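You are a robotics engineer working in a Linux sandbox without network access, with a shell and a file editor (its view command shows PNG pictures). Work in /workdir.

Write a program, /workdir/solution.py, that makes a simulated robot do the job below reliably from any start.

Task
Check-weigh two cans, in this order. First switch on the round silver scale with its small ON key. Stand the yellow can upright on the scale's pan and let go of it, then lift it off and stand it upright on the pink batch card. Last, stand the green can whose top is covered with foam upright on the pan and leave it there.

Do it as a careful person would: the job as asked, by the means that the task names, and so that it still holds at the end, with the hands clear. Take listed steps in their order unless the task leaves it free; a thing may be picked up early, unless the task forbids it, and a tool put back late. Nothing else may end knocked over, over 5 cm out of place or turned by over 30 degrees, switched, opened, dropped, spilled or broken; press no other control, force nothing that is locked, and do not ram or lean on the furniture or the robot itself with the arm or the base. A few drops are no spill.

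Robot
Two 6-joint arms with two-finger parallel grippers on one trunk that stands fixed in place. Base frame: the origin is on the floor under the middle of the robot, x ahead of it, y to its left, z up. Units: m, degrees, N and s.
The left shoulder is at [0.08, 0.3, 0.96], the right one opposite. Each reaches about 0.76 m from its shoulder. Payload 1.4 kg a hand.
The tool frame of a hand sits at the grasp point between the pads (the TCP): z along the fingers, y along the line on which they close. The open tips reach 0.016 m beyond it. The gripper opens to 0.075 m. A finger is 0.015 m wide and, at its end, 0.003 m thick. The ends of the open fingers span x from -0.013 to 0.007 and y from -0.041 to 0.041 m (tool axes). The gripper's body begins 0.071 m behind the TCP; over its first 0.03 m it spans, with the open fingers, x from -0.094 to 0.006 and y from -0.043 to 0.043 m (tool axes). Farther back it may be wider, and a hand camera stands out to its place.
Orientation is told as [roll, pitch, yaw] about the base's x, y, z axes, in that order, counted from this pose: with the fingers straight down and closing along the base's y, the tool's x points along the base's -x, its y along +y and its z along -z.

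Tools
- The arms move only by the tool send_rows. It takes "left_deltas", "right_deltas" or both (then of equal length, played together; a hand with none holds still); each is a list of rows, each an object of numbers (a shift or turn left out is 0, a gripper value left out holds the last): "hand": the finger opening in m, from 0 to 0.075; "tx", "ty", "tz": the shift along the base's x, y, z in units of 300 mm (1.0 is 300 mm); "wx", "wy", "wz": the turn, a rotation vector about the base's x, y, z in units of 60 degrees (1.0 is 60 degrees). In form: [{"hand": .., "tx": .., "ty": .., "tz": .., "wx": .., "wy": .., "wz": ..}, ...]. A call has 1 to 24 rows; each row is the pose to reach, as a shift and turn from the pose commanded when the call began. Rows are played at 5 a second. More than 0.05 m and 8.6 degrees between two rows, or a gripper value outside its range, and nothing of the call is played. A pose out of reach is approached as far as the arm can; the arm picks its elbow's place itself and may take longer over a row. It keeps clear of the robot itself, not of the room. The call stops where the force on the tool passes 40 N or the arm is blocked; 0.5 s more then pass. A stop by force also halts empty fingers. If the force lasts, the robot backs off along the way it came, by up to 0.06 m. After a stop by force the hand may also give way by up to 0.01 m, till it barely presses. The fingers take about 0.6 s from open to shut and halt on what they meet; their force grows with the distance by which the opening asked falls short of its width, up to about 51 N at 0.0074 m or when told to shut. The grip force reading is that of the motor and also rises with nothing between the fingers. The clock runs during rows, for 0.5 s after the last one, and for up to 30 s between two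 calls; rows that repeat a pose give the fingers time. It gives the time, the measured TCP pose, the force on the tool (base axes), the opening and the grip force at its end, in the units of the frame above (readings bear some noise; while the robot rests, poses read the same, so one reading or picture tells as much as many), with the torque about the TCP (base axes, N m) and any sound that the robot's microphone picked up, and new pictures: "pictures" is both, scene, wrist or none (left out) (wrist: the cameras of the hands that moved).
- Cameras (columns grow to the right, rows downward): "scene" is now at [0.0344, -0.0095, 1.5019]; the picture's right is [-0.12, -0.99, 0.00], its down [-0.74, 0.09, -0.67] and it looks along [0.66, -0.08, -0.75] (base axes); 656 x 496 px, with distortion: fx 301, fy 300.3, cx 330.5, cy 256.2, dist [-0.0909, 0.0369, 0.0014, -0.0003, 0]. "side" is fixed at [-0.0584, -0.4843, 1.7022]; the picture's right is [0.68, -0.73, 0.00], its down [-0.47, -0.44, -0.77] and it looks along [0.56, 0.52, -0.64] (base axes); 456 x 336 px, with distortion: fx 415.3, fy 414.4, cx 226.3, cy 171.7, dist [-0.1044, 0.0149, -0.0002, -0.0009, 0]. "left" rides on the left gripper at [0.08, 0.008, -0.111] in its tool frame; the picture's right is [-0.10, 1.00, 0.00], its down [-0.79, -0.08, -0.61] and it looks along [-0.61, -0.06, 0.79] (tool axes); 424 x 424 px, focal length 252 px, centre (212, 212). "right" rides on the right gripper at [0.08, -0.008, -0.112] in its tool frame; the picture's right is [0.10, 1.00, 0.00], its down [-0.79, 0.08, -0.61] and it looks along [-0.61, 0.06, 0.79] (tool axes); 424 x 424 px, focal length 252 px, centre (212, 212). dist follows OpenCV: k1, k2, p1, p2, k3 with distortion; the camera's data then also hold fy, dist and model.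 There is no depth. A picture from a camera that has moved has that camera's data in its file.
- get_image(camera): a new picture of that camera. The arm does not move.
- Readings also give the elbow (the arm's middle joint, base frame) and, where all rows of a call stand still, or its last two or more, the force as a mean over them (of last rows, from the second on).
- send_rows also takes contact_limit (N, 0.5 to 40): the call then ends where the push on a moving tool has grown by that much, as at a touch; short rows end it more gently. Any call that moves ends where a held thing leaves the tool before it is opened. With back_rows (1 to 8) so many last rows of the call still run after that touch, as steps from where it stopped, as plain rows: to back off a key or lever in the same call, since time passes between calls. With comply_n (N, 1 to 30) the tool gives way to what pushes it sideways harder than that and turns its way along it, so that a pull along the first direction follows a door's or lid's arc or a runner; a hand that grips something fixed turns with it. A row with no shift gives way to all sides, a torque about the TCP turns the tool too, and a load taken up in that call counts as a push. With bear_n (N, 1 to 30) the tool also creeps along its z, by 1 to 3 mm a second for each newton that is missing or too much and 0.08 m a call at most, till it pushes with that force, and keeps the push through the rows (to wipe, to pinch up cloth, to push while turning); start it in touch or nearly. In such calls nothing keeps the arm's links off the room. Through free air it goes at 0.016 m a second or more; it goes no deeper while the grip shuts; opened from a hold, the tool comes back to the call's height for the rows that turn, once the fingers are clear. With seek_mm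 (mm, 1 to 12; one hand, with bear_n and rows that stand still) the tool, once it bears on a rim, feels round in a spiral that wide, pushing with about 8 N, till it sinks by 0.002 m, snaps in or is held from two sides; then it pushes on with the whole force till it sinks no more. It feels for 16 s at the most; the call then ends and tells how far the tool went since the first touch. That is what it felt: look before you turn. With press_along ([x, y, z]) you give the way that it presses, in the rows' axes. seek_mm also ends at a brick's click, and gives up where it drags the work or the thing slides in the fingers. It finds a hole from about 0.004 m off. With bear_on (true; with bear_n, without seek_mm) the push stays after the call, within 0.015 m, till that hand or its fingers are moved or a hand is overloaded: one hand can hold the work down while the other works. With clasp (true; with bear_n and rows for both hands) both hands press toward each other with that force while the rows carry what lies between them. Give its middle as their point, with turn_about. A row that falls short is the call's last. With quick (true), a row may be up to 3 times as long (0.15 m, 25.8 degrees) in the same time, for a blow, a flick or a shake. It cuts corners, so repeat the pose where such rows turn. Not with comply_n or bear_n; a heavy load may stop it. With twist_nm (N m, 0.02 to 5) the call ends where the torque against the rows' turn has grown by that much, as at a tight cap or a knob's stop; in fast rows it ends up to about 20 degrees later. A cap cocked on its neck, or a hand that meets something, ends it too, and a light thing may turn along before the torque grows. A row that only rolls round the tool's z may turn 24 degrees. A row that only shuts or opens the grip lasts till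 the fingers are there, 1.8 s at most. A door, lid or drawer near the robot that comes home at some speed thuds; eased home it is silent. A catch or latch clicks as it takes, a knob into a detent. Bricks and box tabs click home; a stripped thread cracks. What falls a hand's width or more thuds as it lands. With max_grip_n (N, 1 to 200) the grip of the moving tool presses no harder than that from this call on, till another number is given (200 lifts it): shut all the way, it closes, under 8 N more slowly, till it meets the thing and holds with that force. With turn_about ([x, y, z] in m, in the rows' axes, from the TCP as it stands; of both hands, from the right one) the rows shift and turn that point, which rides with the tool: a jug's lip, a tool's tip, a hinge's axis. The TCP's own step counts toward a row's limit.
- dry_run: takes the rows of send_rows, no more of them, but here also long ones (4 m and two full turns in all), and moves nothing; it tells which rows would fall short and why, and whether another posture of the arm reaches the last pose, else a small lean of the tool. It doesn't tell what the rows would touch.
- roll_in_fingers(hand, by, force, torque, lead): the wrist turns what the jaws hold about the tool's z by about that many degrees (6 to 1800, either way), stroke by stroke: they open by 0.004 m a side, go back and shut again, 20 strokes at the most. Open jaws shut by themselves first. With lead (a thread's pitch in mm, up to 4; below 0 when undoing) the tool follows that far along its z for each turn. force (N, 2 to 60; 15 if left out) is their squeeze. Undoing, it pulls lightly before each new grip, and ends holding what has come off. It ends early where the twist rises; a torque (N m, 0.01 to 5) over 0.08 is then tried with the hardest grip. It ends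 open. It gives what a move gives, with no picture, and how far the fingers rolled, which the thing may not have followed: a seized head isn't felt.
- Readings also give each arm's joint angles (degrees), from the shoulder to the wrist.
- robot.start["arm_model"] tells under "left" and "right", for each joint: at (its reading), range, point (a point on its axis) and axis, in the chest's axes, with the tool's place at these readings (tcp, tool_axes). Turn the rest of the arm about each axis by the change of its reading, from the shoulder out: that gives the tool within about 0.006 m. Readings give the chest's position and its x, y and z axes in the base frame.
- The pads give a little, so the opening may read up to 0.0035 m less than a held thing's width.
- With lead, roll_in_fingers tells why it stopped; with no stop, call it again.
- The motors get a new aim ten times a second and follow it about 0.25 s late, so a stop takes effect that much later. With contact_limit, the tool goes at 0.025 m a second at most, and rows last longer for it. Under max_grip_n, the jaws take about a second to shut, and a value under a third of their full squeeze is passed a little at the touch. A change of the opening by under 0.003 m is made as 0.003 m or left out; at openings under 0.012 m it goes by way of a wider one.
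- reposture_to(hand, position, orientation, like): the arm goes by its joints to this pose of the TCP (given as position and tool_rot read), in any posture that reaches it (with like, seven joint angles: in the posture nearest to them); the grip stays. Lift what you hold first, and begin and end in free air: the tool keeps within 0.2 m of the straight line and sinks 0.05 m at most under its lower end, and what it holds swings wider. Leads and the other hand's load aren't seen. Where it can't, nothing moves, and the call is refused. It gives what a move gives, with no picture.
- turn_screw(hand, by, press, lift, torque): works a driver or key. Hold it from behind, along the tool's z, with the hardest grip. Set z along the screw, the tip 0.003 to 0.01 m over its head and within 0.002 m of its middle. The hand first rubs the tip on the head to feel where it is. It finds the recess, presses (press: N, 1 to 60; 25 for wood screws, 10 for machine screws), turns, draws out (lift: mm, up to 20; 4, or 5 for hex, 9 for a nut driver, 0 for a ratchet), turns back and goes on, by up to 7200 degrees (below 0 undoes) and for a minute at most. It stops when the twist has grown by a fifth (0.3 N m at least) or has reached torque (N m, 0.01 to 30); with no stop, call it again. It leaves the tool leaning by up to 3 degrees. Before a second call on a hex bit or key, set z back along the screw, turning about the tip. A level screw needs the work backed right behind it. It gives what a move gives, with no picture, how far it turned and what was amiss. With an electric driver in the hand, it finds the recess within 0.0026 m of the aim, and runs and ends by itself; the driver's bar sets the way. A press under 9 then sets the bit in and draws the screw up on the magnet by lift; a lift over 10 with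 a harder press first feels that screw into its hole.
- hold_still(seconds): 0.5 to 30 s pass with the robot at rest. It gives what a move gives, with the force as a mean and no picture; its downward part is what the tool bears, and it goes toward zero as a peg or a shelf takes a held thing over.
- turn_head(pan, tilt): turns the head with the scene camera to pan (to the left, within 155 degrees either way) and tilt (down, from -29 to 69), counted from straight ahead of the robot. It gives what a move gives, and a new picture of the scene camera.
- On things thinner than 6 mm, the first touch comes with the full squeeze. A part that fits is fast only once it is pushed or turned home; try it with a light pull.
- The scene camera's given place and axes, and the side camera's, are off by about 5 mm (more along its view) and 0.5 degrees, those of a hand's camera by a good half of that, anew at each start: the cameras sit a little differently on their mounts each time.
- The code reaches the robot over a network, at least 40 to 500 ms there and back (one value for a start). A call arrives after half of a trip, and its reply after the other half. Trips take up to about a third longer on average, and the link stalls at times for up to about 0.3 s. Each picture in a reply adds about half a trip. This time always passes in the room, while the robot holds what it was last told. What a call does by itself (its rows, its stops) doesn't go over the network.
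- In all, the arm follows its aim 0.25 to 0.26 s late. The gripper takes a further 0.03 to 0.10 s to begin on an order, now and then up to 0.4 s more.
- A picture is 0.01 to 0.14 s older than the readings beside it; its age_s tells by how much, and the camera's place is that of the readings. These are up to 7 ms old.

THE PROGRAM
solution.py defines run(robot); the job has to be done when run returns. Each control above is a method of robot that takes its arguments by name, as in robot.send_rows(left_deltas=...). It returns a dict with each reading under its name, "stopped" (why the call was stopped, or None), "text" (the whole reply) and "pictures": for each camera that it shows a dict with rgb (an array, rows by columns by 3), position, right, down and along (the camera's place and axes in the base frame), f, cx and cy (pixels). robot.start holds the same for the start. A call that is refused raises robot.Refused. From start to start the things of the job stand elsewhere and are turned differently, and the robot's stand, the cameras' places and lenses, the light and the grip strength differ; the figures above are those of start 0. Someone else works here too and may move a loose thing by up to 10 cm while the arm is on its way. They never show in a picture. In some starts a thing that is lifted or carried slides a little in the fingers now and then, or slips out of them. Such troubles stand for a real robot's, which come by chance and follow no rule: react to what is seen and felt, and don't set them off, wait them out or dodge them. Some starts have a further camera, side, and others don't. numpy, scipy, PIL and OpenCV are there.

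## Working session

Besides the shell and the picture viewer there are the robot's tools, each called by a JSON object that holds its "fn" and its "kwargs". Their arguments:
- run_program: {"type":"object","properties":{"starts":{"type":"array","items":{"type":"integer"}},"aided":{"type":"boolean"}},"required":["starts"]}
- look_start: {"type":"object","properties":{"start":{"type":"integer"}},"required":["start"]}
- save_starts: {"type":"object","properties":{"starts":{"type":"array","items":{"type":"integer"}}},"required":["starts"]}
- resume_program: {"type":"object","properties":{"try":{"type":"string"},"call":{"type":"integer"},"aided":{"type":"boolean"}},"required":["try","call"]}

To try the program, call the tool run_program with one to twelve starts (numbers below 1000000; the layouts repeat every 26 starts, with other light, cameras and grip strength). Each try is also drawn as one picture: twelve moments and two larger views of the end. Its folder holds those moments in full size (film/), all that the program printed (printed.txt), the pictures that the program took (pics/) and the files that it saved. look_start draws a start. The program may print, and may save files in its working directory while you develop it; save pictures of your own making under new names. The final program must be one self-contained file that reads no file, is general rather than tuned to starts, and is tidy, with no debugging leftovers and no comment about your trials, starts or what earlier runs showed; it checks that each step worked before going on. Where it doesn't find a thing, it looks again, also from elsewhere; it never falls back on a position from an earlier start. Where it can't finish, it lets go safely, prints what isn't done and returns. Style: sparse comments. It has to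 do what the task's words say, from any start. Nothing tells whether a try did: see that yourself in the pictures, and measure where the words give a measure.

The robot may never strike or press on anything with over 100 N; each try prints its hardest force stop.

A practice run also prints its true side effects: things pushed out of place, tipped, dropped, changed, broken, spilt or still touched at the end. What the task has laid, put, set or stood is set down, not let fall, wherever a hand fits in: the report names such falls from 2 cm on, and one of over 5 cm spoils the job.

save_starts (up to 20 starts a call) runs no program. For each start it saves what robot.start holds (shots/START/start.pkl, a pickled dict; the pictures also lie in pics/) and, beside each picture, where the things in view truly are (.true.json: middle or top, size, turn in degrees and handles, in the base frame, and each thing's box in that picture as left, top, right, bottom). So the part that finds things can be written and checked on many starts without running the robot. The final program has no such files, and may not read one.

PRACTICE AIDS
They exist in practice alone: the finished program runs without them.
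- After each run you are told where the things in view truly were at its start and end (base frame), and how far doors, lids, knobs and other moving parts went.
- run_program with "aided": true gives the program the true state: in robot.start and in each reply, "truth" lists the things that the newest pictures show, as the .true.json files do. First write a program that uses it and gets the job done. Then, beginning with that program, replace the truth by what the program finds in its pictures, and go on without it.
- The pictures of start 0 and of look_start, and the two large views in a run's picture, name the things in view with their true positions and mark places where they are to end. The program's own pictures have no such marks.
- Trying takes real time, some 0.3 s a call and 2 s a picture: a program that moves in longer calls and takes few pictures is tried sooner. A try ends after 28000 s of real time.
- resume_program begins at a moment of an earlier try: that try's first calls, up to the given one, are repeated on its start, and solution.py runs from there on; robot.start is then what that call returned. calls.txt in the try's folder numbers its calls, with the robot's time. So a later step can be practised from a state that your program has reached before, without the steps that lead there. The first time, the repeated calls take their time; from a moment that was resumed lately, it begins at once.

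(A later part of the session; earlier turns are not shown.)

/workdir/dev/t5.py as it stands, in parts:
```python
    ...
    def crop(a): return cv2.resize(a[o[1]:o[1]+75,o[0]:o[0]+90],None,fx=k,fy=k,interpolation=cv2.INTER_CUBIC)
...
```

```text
truly, parts that move: scale power key slides from 0 (shut) to 2 (open) mm: -0 at the start, -0 to -0 on the way, -0 at the end; can tab turns from 0 (shut) to 85 (open) degrees: -0 at the start, -0 to -0 on the way, -0 at the end; can tab turns from 0 (shut) to 85 (open) degrees: -0 at the start, -0 to -0 on the way, -0 at the end; can tab turns from 0 (shut) to 85 (open) degrees: -0 at the start, -0 to -0 on the way, -0 at the end; can tab turns from 0 (shut) to 85 (open) degrees: -0 at the start, -0 to -0 on the way, -0 at the end; can tab turns from 0 (shut) to 85 (open) degrees: -0 at the start, -0 to -0 on the way, -0 at the end; can tab turns from 0 (shut) to 85 (open) degrees: -0 at the start, -0 to -0 on the way, -0 at the end; scale zero key slides from 0 (shut) to 2 (open) mm: -0 at the start, -0 to -0 on the way, -0 at the end
Done.

start 77: the program ran to its end; ended at 293 s after 103 calls; force stops 0; side effects: none; picture: runs/031_start77/film.png
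truly, at the start (base frame, m): scale power key middle [0.676, -0.195, 0.924], slid to -0.0 (shut 0.0, open 0.002); pilsner can middle [0.641, 0.173, 0.978], turned -10.0 degrees; scale pan top [0.652, -0.113, 0.934], turned -90.0 degrees; batch card middle [0.697, 0.06, 0.901], turned 0.0 degrees; foamy dark ale can middle [0.513, 0.315, 0.978], turned -58.0 degrees; dark ale can middle [0.486, -0.229, 0.978], turned 5.0 degrees; dark ale can middle [0.498, -0.3, 0.978], turned 38.0 degrees; dark ale can middle [0.492, -0.159, 0.978], turned 125.0 degrees; can tab middle [0.478, -0.221, 1.054], turned to -0.0 degrees (shut 0.0, open 85.0); dark ale can middle [0.5, -0.379, 0.979], turned 26.0 degrees; can tab middle [0.49, -0.306, 1.054], turned to -0.0 degrees (shut 0.0, open 85.0); can tab middle [0.5, -0.167, 1.054], turned to -0.0 degrees (shut 0.0, open 85.0); can tab middle [0.49, -0.382, 1.054], turned to -0.0 degrees (shut 0.0, open 85.0); dark ale can middle [0.501, -0.456, 0.979], turned -74.0 degrees; can tab middle [0.508, -0.448, 1.054], turned to -0.0 degrees (shut 0.0, open 85.0); dark ale can middle [0.5, -0.523, 0.979], turned 172.0 degrees
truly, at the end (base frame, m): scale power key middle [0.676, -0.195, 0.924], slid to -0.0 (shut 0.0, open 0.002); pilsner can middle [0.678, 0.067, 0.981], turned -87.0 degrees; scale pan top [0.652, -0.113, 0.934], turned -90.0 degrees; batch card middle [0.697, 0.06, 0.901], turned 0.0 degrees; foamy dark ale can middle [0.663, -0.117, 1.012], turned -103.0 degrees; can tab middle [0.491, -0.527, 1.054], turned to -0.0 degrees (shut 0.0, open 85.0); can tab middle [0.49, -0.382, 1.054], turned to -0.0 degrees (shut 0.0, open 85.0); can tab middle [0.508, -0.448, 1.054], turned to -0.0 degrees (shut 0.0, open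 85.0); can tab middle [0.508, -0.597, 1.054], turned to -0.0 degrees (shut 0.0, open 85.0); can tab middle [0.49, -0.306, 1.054], turned to -0.0 degrees (shut 0.0, open 85.0); dark ale can middle [0.501, -0.456, 0.979], turned -74.0 degrees; dark ale can middle [0.5, -0.523, 0.979], turned 172.0 degrees; dark ale can middle [0.5, -0.379, 0.979], turned 26.0 degrees; dark ale can middle [0.501, -0.589, 0.979], turned -98.0 degrees; near outfeed clamp knob middle [0.402, -0.74, 1.007], turned to 0.0 degrees (shut 0.0, open 180.0); can tab middle [0.478, -0.221, 1.054], turned to -0.0 degrees (shut 0.0, open 85.0)
truly, parts that move: scale power key slides from 0 (shut) to 2 (open) mm: -0 at the start, -0 to -0 on the way, -0 at the end; can tab turns from 0 (shut) to 85 (open) degrees: -0 at the start, -0 to -0 on the way, -0 at the end; can tab turns from 0 (shut) to 85 (open) degrees: -0 at the start, -0 to -0 on the way, -0 at the end; can tab turns from 0 (shut) to 85 (open) degrees: -0 at the start, -0 to -0 on the way, -0 at the end; can tab turns from 0 (shut) to 85 (open) degrees: -0 at the start, -0 to -0 on the way, -0 at the end; can tab turns from 0 (shut) to 85 (open) degrees: -0 at the start, -0 to -0 on the way, -0 at the end; near outfeed clamp knob turns from 0 (shut) to 180 (open) degrees: 0 at the start, 0 to 0 on the way, 0 at the end; can tab turns from 0 (shut) to 85 (open) degrees: -0 at the start, -0 to -0 on the way, -0 at the end
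Done.

start 78: the program ran to its end; ended at 236 s after 85 calls; force stops 0; side effects: none; picture: runs/031_start78/film.png
truly, at the start (base frame, m): pilsner can middle [0.398, 0.083, 0.978], turned -63.0 degrees; scale pan top [0.552, -0.213, 0.934], turned -90.0 degrees; batch card middle [0.546, 0.028, 0.901], turned -127.0 degrees; foamy dark ale can middle [0.541, 0.199, 0.978], turned 24.0 degrees; can tab middle [0.39, -0.482, 1.054], turned to -0.0 degrees (shut 0.0, open 85.0); can tab middle [0.39, -0.406, 1.054], turned to -0.0 degrees (shut 0.0, open 85.0); dark ale can middle [0.4, -0.479, 0.979], turned 26.0 degrees; dark ale can middle [0.398, -0.4, 0.978], turned 38.0 degrees; can tab middle [0.408, -0.548, 1.054], turned to -0.0 degrees (shut 0.0, open 85.0); dark ale can middle [0.401, -0.556, 0.979], turned -74.0 degrees; can tab middle [0.378, -0.321, 1.054], turned to -0.0 degrees (shut 0.0, open 85.0); dark ale can middle [0.386, -0.329, 0.978], turned 5.0 degrees; can tab middle [0.391, -0.627, 1.054], turned to -0.0 degrees (shut 0.0, open 85.0); can tab middle [0.408, 0.088, 1.054], turned to -0.0 degrees (shut 0.0, open 85.0); dark ale can middle [0.4, -0.623, 0.979], turned 172.0 degrees; can tab middle [0.4, -0.267, 1.054], turned to -0.0 degrees (shut 0.0, open 85.0)
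truly, at the end (base frame, m): pilsner can middle [0.549, 0.037, 0.981], turned -92.0 degrees; scale pan top [0.552, -0.213, 0.934], turned -90.0 degrees; batch card middle [0.546, 0.028, 0.901], turned -127.0 degrees; foamy dark ale can middle [0.552, -0.206, 1.012], turned -60.0 degrees; can tab middle [0.39, -0.482, 1.054], turned to -0.0 degrees (shut 0.0, open 85.0); can tab middle [0.39, -0.406, 1.054], turned to -0.0 degrees (shut 0.0, open 85.0); can tab middle [0.408, -0.548, 1.054], turned to -0.0 degrees (shut 0.0, open 85.0); can tab middle [0.378, -0.321, 1.054], turned to -0.0 degrees (shut 0.0, open 85.0); dark ale can middle [0.4, -0.479, 0.979], turned 26.0 degrees; dark ale can middle [0.398, -0.4, 0.978], turned 38.0 degrees; can tab middle [0.391, -0.627, 1.054], turned to -0.0 degrees (shut 0.0, open 85.0); dark ale can middle [0.401, -0.556, 0.979], turned -74.0 degrees; dark ale can middle [0.386, -0.329, 0.978], turned 5.0 degrees; can tab middle [0.4, -0.267, 1.054], turned to -0.0 degrees (shut 0.0, open 85.0); dark ale can middle [0.4, -0.623, 0.979], turned 172.0 degrees; can tab middle [0.408, -0.697, 1.054], turned to -0.0 degrees (shut 0.0, open 85.0)
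truly, parts that move: can tab turns from 0 (shut) to 85 (open) degrees: -0 at the start, -0 to -0 on the way, -0 at the end; can tab turns from 0 (shut) to 85 (open) degrees: -0 at the start, -0 to -0 on the way, -0 at the end; can tab turns from 0 (shut) to 85 (open) degrees: -0 at the start, -0 to -0 on the way, -0 at the end; can tab turns from 0 (shut) to 85 (open) degrees: -0 at the start, -0 to -0 on the way, -0 at the end; can tab turns from 0 (shut) to 85 (open) degrees: -0 at the start, -0 to -0 on the way, -0 at the end; can tab turns from 0 (shut) to 85 (open) degrees: -0 at the start, -0 to -0 on the way, -0 at the end; can tab turns from 0 (shut) to 85 (open) degrees: -0 at the start, -0 to -0 on the way, -0 at the end; scale power key slides from 0 (shut) to 2 (open) mm: -0 at the start, -0 to -0 on the way, -0 at the end
Done.

start 79: the program ran to its end; ended at 244 s after 106 calls; force stops 0; side effects: none; picture: runs/031_start79/film.png
truly, at the start (base frame, m): scale power key middle [0.576, -0.295, 0.924], slid to -0.0 (shut 0.0, open 0.002); pilsner can middle [0.432, -0.015, 0.978], turned -123.0 degrees; scale pan top [0.552, -0.213, 0.934], turned -90.0 degrees; batch card middle [0.595, 0.066, 0.901], turned -89.0 degrees; foamy dark ale can middle [0.544, 0.261, 0.978], turned 135.0 degrees; can tab middle [0.39, -0.482, 1.054], turned to -0.0 degrees (shut 0.0, open 85.0); can tab middle [0.39, -0.406, 1.054], turned to -0.0 degrees (shut 0.0, open 85.0); dark ale can middle [0.4, -0.479, 0.979], turned 26.0 degrees; dark ale can middle [0.398, -0.4, 0.978], turned 38.0 degrees; can tab middle [0.408, -0.548, 1.054], turned to -0.0 degrees (shut 0.0, open 85.0); dark ale can middle [0.401, -0.556, 0.979],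 turned -74.0 degrees; can tab middle [0.378, -0.321, 1.054], turned to -0.0 degrees (shut 0.0, open 85.0); dark ale can middle [0.386, -0.329, 0.978], turned 5.0 degrees; dark ale can middle [0.4, -0.623, 0.979], turned 172.0 degrees; can tab middle [0.4, -0.267, 1.054], turned to -0.0 degrees (shut 0.0, open 85.0); dark ale can middle [0.392, -0.259, 0.978], turned 125.0 degrees
truly, at the end (base frame, m): scale power key middle [0.576, -0.295, 0.924], slid to -0.0 (shut 0.0, open 0.002); pilsner can middle [0.603, 0.071, 0.981], turned -78.0 degrees; scale pan top [0.552, -0.213, 0.934], turned -90.0 degrees; batch card middle [0.595, 0.066, 0.901], turned -89.0 degrees; foamy dark ale can middle [0.557, -0.218, 1.012], turned 92.0 degrees; can tab middle [0.39, -0.482, 1.054], turned to -0.0 degrees (shut 0.0, open 85.0); can tab middle [0.39, -0.406, 1.054], turned to -0.0 degrees (shut 0.0, open 85.0); can tab middle [0.408, -0.548, 1.054], turned to -0.0 degrees (shut 0.0, open 85.0); can tab middle [0.378, -0.321, 1.054], turned to -0.0 degrees (shut 0.0, open 85.0); dark ale can middle [0.4, -0.479, 0.979], turned 26.0 degrees; dark ale can middle [0.398, -0.4, 0.978], turned 38.0 degrees; can tab middle [0.391, -0.627, 1.054], turned to -0.0 degrees (shut 0.0, open 85.0); dark ale can middle [0.401, -0.556, 0.979], turned -74.0 degrees; dark ale can middle [0.386, -0.329, 0.978], turned 5.0 degrees; can tab middle [0.4, -0.267, 1.054], turned to -0.0 degrees (shut 0.0, open 85.0); dark ale can middle [0.4, -0.623, 0.979], turned 172.0 degrees
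truly, parts that move: scale power key slides from 0 (shut) to 2 (open) mm: -0 at the start, -0 to -0 on the way, -0 at the end; can tab turns from 0 (shut) to 85 (open) degrees: -0 at the start, -0 to -0 on the way, -0 at the end; can tab turns from 0 (shut) to 85 (open) degrees: -0 at the start, -0 to -0 on the way, -0 at the end; can tab turns from 0 (shut) to 85 (open) degrees: -0 at the start, -0 to -0 on the way, -0 at the end; can tab turns from 0 (shut) to 85 (open) degrees: -0 at the start, -0 to -0 on the way, -0 at the end; can tab turns from 0 (shut) to 85 (open) degrees: -0 at the start, -0 to -0 on the way, -0 at the end; can tab turns from 0 (shut) to 85 (open) degrees: -0 at the start, -0 to -0 on the way, -0 at the end; scale zero key slides from 0 (shut) to 2 (open) mm: -0 at the start, -0 to -0 on the way, -0 at the end
Done.

start 80: the program ran to its end; ended at 211 s after 81 calls; force stops 0; side effects: none; picture: runs/031_start80/film.png
truly, at the start (base frame, m): scale power key middle [0.676, -0.145, 0.924], slid to -0.0 (shut 0.0, open 0.002); pilsner can middle [0.504, 0.125, 0.978], turned 20.0 degrees; scale pan top [0.652, -0.063, 0.934], turned -90.0 degrees; batch card middle [0.645, 0.165, 0.901], turned -87.0 degrees; foamy dark ale can middle [0.486, 0.336, 0.978], turned 162.0 degrees; can tab middle [0.5, 0.135, 1.054], turned to -0.0 degrees (shut 0.0, open 85.0); can tab middle [0.491, -0.477, 1.054], turned to -0.0 degrees (shut 0.0, open 85.0); dark ale can middle [0.5, -0.473, 0.979], turned 172.0 degrees; dark ale can middle [0.501, -0.406, 0.979], turned -74.0 degrees; near outfeed clamp knob middle [0.402, -0.69, 1.007], turned to 0.0 degrees (shut 0.0, open 180.0); dark ale can middle [0.501,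 -0.539, 0.979], turned -98.0 degrees; can tab middle [0.508, -0.398, 1.054], turned to -0.0 degrees (shut 0.0, open 85.0); can tab middle [0.508, -0.547, 1.054], turned to -0.0 degrees (shut 0.0, open 85.0); can tab middle [0.49, -0.332, 1.054], turned to -0.0 degrees (shut 0.0, open 85.0); can tab middle [0.504, -0.595, 1.054], turned to -0.0 degrees (shut 0.0, open 85.0); dark ale can middle [0.5, -0.329, 0.979], turned 26.0 degrees
truly, at the end (base frame, m): scale power key middle [0.676, -0.145, 0.924], slid to -0.0 (shut 0.0, open 0.002); pilsner can middle [0.651, 0.17, 0.981], turned 21.0 degrees; scale pan top [0.652, -0.063, 0.934], turned -90.0 degrees; batch card middle [0.645, 0.165, 0.901], turned -87.0 degrees; foamy dark ale can middle [0.662, -0.051, 1.012], turned 111.0 degrees; can tab middle [0.491, -0.477, 1.054], turned to -0.0 degrees (shut 0.0, open 85.0); can tab middle [0.508, -0.398, 1.054], turned to -0.0 degrees (shut 0.0, open 85.0); can tab middle [0.508, -0.547, 1.054], turned to -0.0 degrees (shut 0.0, open 85.0); can tab middle [0.49, -0.332, 1.054], turned to -0.0 degrees (shut 0.0, open 85.0); can tab middle [0.504, -0.595, 1.054], turned to -0.0 degrees (shut 0.0, open 85.0); near outfeed clamp knob middle [0.402, -0.69, 1.007], turned to 0.0 degrees (shut 0.0, open 180.0); dark ale can middle [0.5, -0.473, 0.979], turned 172.0 degrees; dark ale can middle [0.501, -0.406, 0.979], turned -74.0 degrees; dark ale can middle [0.501, -0.539, 0.979], turned -98.0 degrees; can tab middle [0.49, -0.256, 1.054], turned to -0.0 degrees (shut 0.0, open 85.0); dark ale can middle [0.5, -0.329, 0.979], turned 26.0 degrees
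truly, parts that move: scale power key slides from 0 (shut) to 2 (open) mm: -0 at the start, -0 to -0 on the way, -0 at the end; can tab turns from 0 (shut) to 85 (open) degrees: -0 at the start, -0 to -0 on the way, -0 at the end; can tab turns from 0 (shut) to 85 (open) degrees: -0 at the start, -0 to -0 on the way, -0 at the end; near outfeed clamp knob turns from 0 (shut) to 180 (open) degrees: 0 at the start, 0 to 0 on the way, 0 at the end; can tab turns from 0 (shut) to 85 (open) degrees: -0 at the start, -0 to -0 on the way, -0 at the end; can tab turns from 0 (shut) to 85 (open) degrees: -0 at the start, -0 to -0 on the way, -0 at the end; can tab turns from 0 (shut) to 85 (open) degrees: -0 at the start, -0 to -0 on the way, -0 at the end; can tab turns from 0 (shut) to 85 (open) degrees: -0 at the start, -0 to -0 on the way, -0 at the end
Done.

start 81: the program ran to its end; ended at 194 s after 86 calls; force stops 0; side effects: none; picture: runs/031_start81/film.png
truly, at the start (base frame, m): pilsner can middle [0.406, -0.145, 0.978], turned 138.0 degrees; scale pan top [0.552, -0.413, 0.934], turned -90.0 degrees; batch card middle [0.563, -0.255, 0.901], turned -4.0 degrees; foamy dark ale can middle [0.589, -0.124, 0.978], turned -123.0 degrees; can tab middle [0.4, -0.467, 1.054], turned to -0.0 degrees (shut 0.0, open 85.0); dark ale can middle [0.392, -0.459, 0.978], turned 125.0 degrees; dark ale can middle [0.386, -0.529, 0.978], turned 5.0 degrees; can tab middle [0.39, -0.606, 1.054], turned to -0.0 degrees (shut 0.0, open 85.0); dark ale can middle [0.398, -0.6, 0.978], turned 38.0 degrees; dark ale can middle [0.4, -0.679, 0.979], turned 26.0 degrees; can tab middle [0.399, -0.153, 1.054], turned to -0.0 degrees (shut 0.0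, open 85.0); dark ale can middle [0.401, -0.756, 0.979], turned -74.0 degrees; digital scale middle [0.566, -0.43, 0.917], turned 41.0 degrees; red stop button middle [0.7, 0.383, 0.967], slid to -0.0 (shut 0.0, open 0.005); green start button middle [0.7, 0.457, 0.967], slid to -0.0 (shut 0.0, open 0.005)
truly, at the end (base frame, m): pilsner can middle [0.56, -0.256, 0.981], turned 111.0 degrees; scale pan top [0.552, -0.413, 0.934], turned -90.0 degrees; batch card middle [0.563, -0.255, 0.901], turned -4.0 degrees; foamy dark ale can middle [0.555, -0.412, 1.012], turned -148.0 degrees; can tab middle [0.378, -0.521, 1.054], turned to -0.0 degrees (shut 0.0, open 85.0); can tab middle [0.4, -0.467, 1.054], turned to -0.0 degrees (shut 0.0, open 85.0); dark ale can middle [0.392, -0.459, 0.978], turned 125.0 degrees; dark ale can middle [0.386, -0.529, 0.978], turned 5.0 degrees; can tab middle [0.39, -0.606, 1.054], turned to -0.0 degrees (shut 0.0, open 85.0); dark ale can middle [0.398, -0.6, 0.978], turned 38.0 degrees; can tab middle [0.39, -0.682, 1.054], turned to -0.0 degrees (shut 0.0, open 85.0); dark ale can middle [0.4, -0.679, 0.979], turned 26.0 degrees; can tab middle [0.408, -0.748, 1.054], turned to -0.0 degrees (shut 0.0, open 85.0); can tab middle [0.55, -0.26, 1.056], turned to -0.0 degrees (shut 0.0, open 85.0); dark ale can middle [0.401, -0.756, 0.979], turned -74.0 degrees; digital scale middle [0.566, -0.43, 0.917], turned 41.0 degrees
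truly, parts that move: can tab turns from 0 (shut) to 85 (open) degrees: -0 at the start, -0 to -0 on the way, -0 at the end; can tab turns from 0 (shut) to 85 (open) degrees: -0 at the start, -0 to -0 on the way, -0 at the end; can tab turns from 0 (shut) to 85 (open) degrees: -0 at the start, -0 to -0 on the way, -0 at the end; red stop button slides from 0 (shut) to 5 (open) mm: -0 at the start, -0 to -0 on the way, -0 at the end; green start button slides from 0 (shut) to 5 (open) mm: -0 at the start, -0 to -0 on the way, -0 at the end; can tab turns from 0 (shut) to 85 (open) degrees: -0 at the start, -0 to -0 on the way, -0 at the end; can tab turns from 0 (shut) to 85 (open) degrees: -0 at the start, -0 to -0 on the way, -0 at the end; can tab turns from 0 (shut) to 85 (open) degrees: -0 at the start, -0 to -0 on the way, -0 at the end
Done.
```

```bash
cd /workdir && python3 dev/sheet.py '031_start*'; cmp solution.py runs/031_start81/solution.py && echo same-file; grep -n -E "open\(|SAY|LOG|KEEP|truth|pickle|json" solution.py; grep -n "print(" solution.py
```

```text
same-file
1412:            print(f"Stopped: {error}. Not done:", "; ".join(name for name, _ in steps[done:]))
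1414:    print("Done.")
```

View /workdir/dev/o.png

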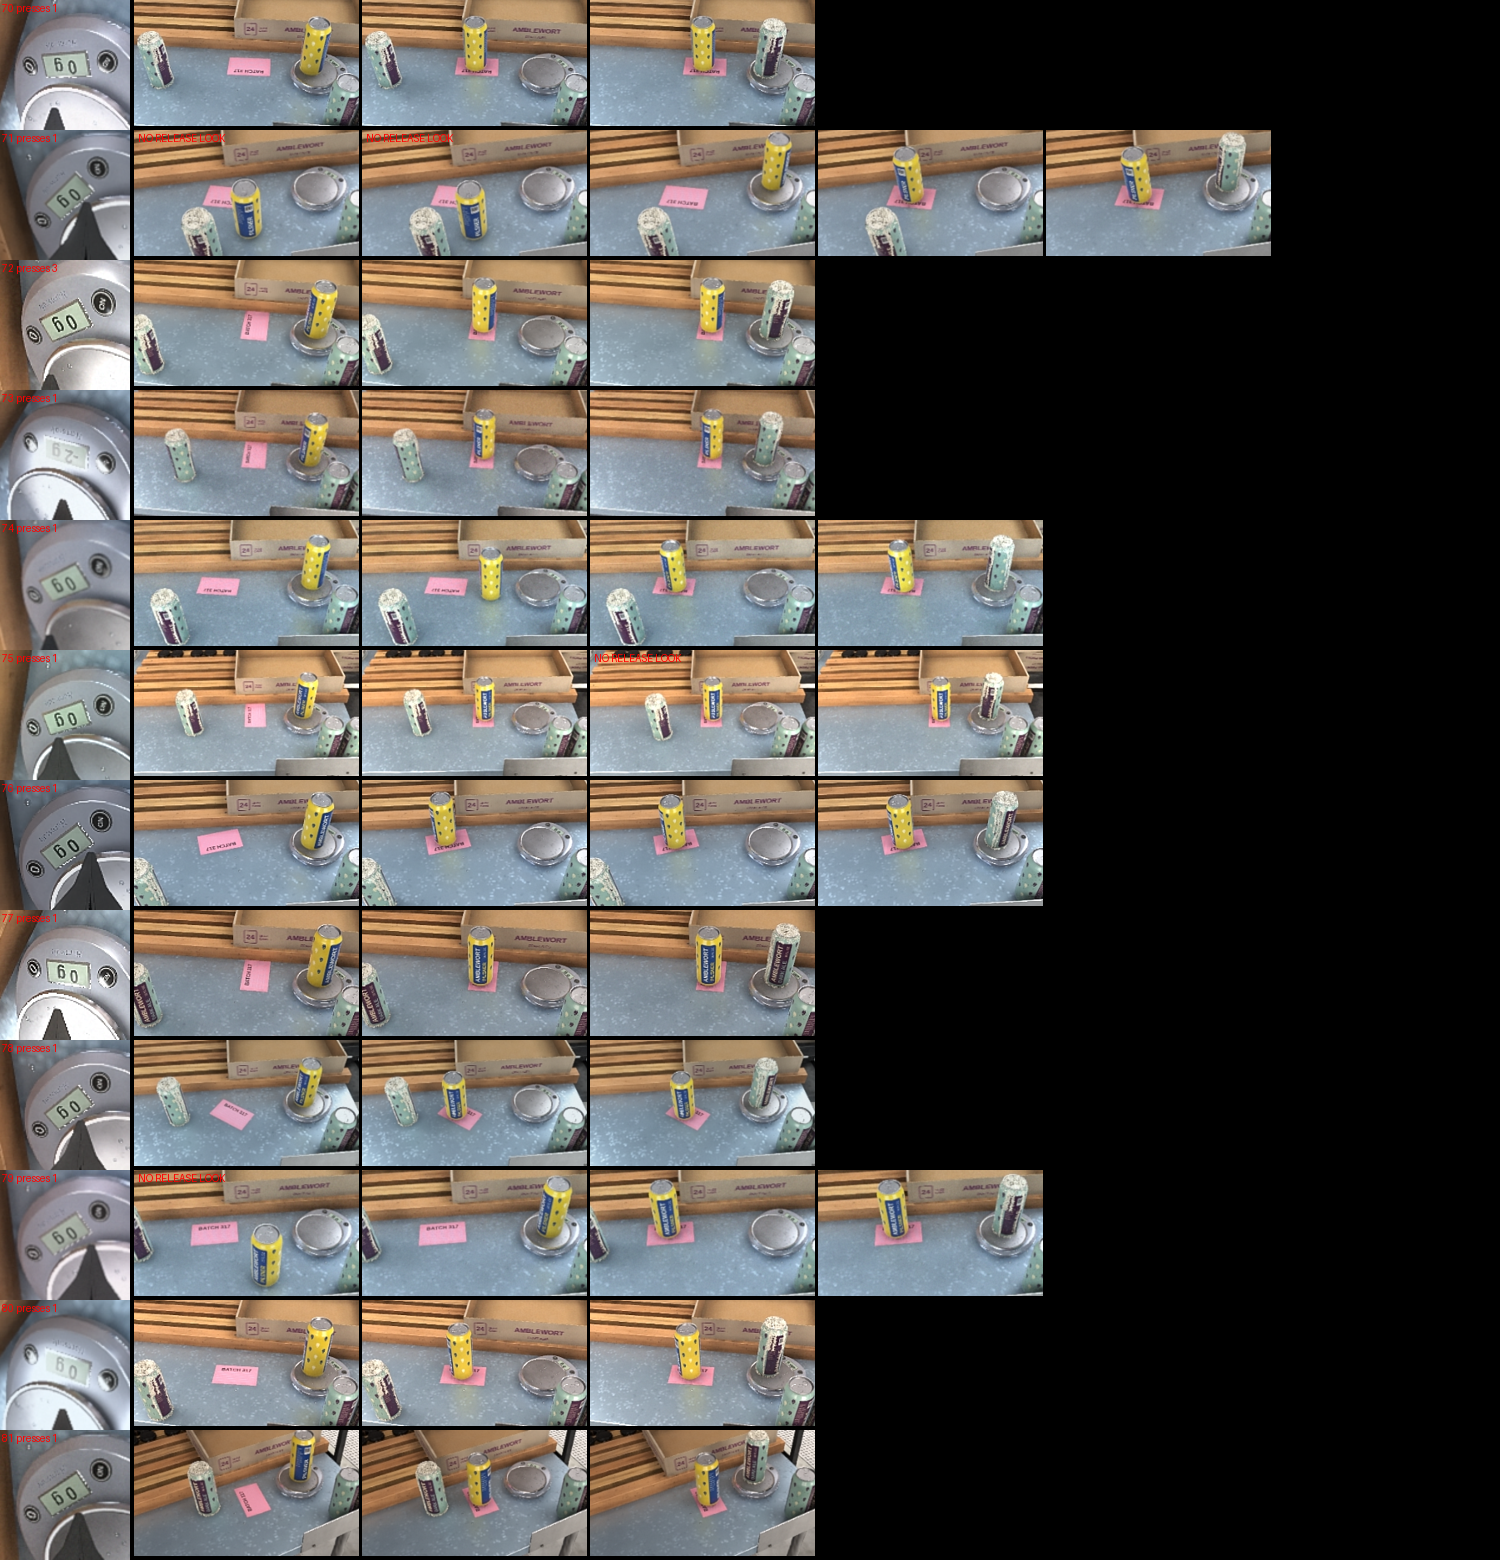

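```bash
cd /workdir && python3 - <<'EOF'
from PIL import Image,ImageDraw
import glob
P=sorted(glob.glob('runs/031_start72/pics/*.png'))
F=[]
for f in P[10:]:
    if 'scene' in f and F: break
    if 'scene' not in f: F.append(f)
W=Image.new('RGB',(300*5,300*((len(F)+4)//5)))
for i,f in enumerate(F):
    im=Image.open(f).convert('RGB').crop((132,70,312,250)).resize((300,300),Image.LANCZOS); ImageDraw.Draw(im).text((4,4),f[-13:],fill='red'); W.paste(im,(300*(i%5),300*(i//5)))
W.save('dev/o.png'); print(len(F))
EOF
```

```text
10
```

View /workdir/dev/o.png

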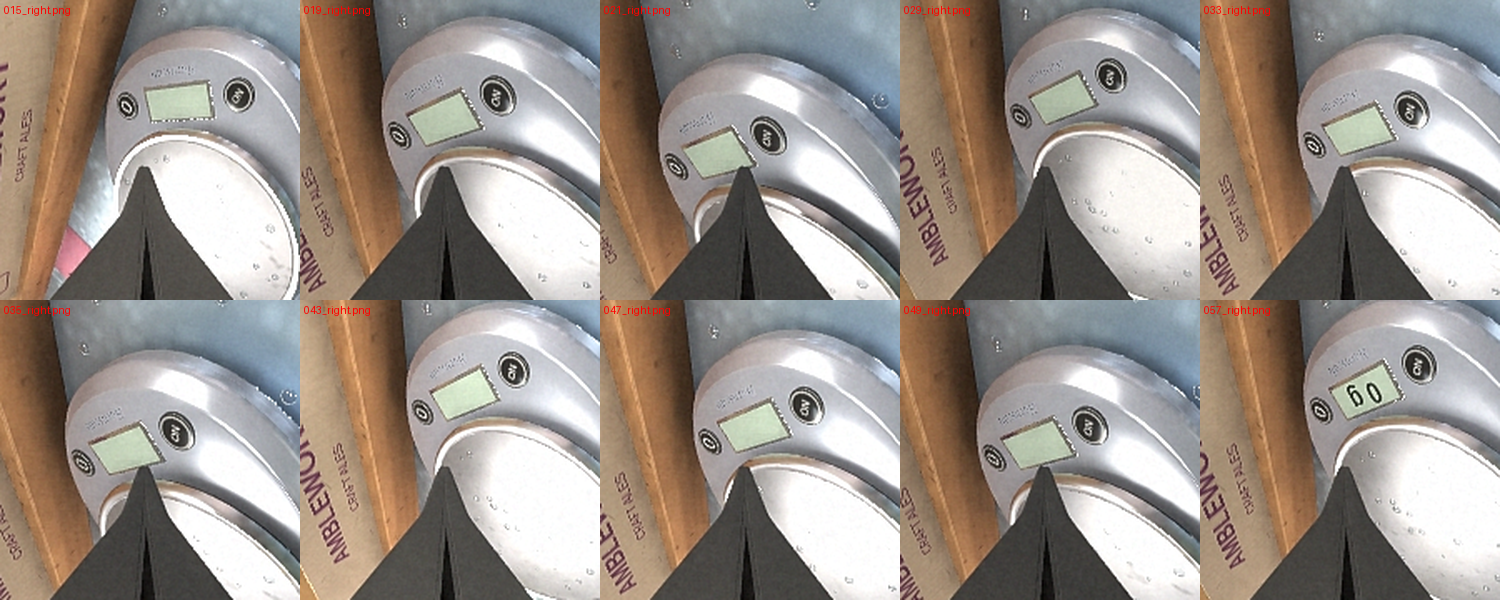

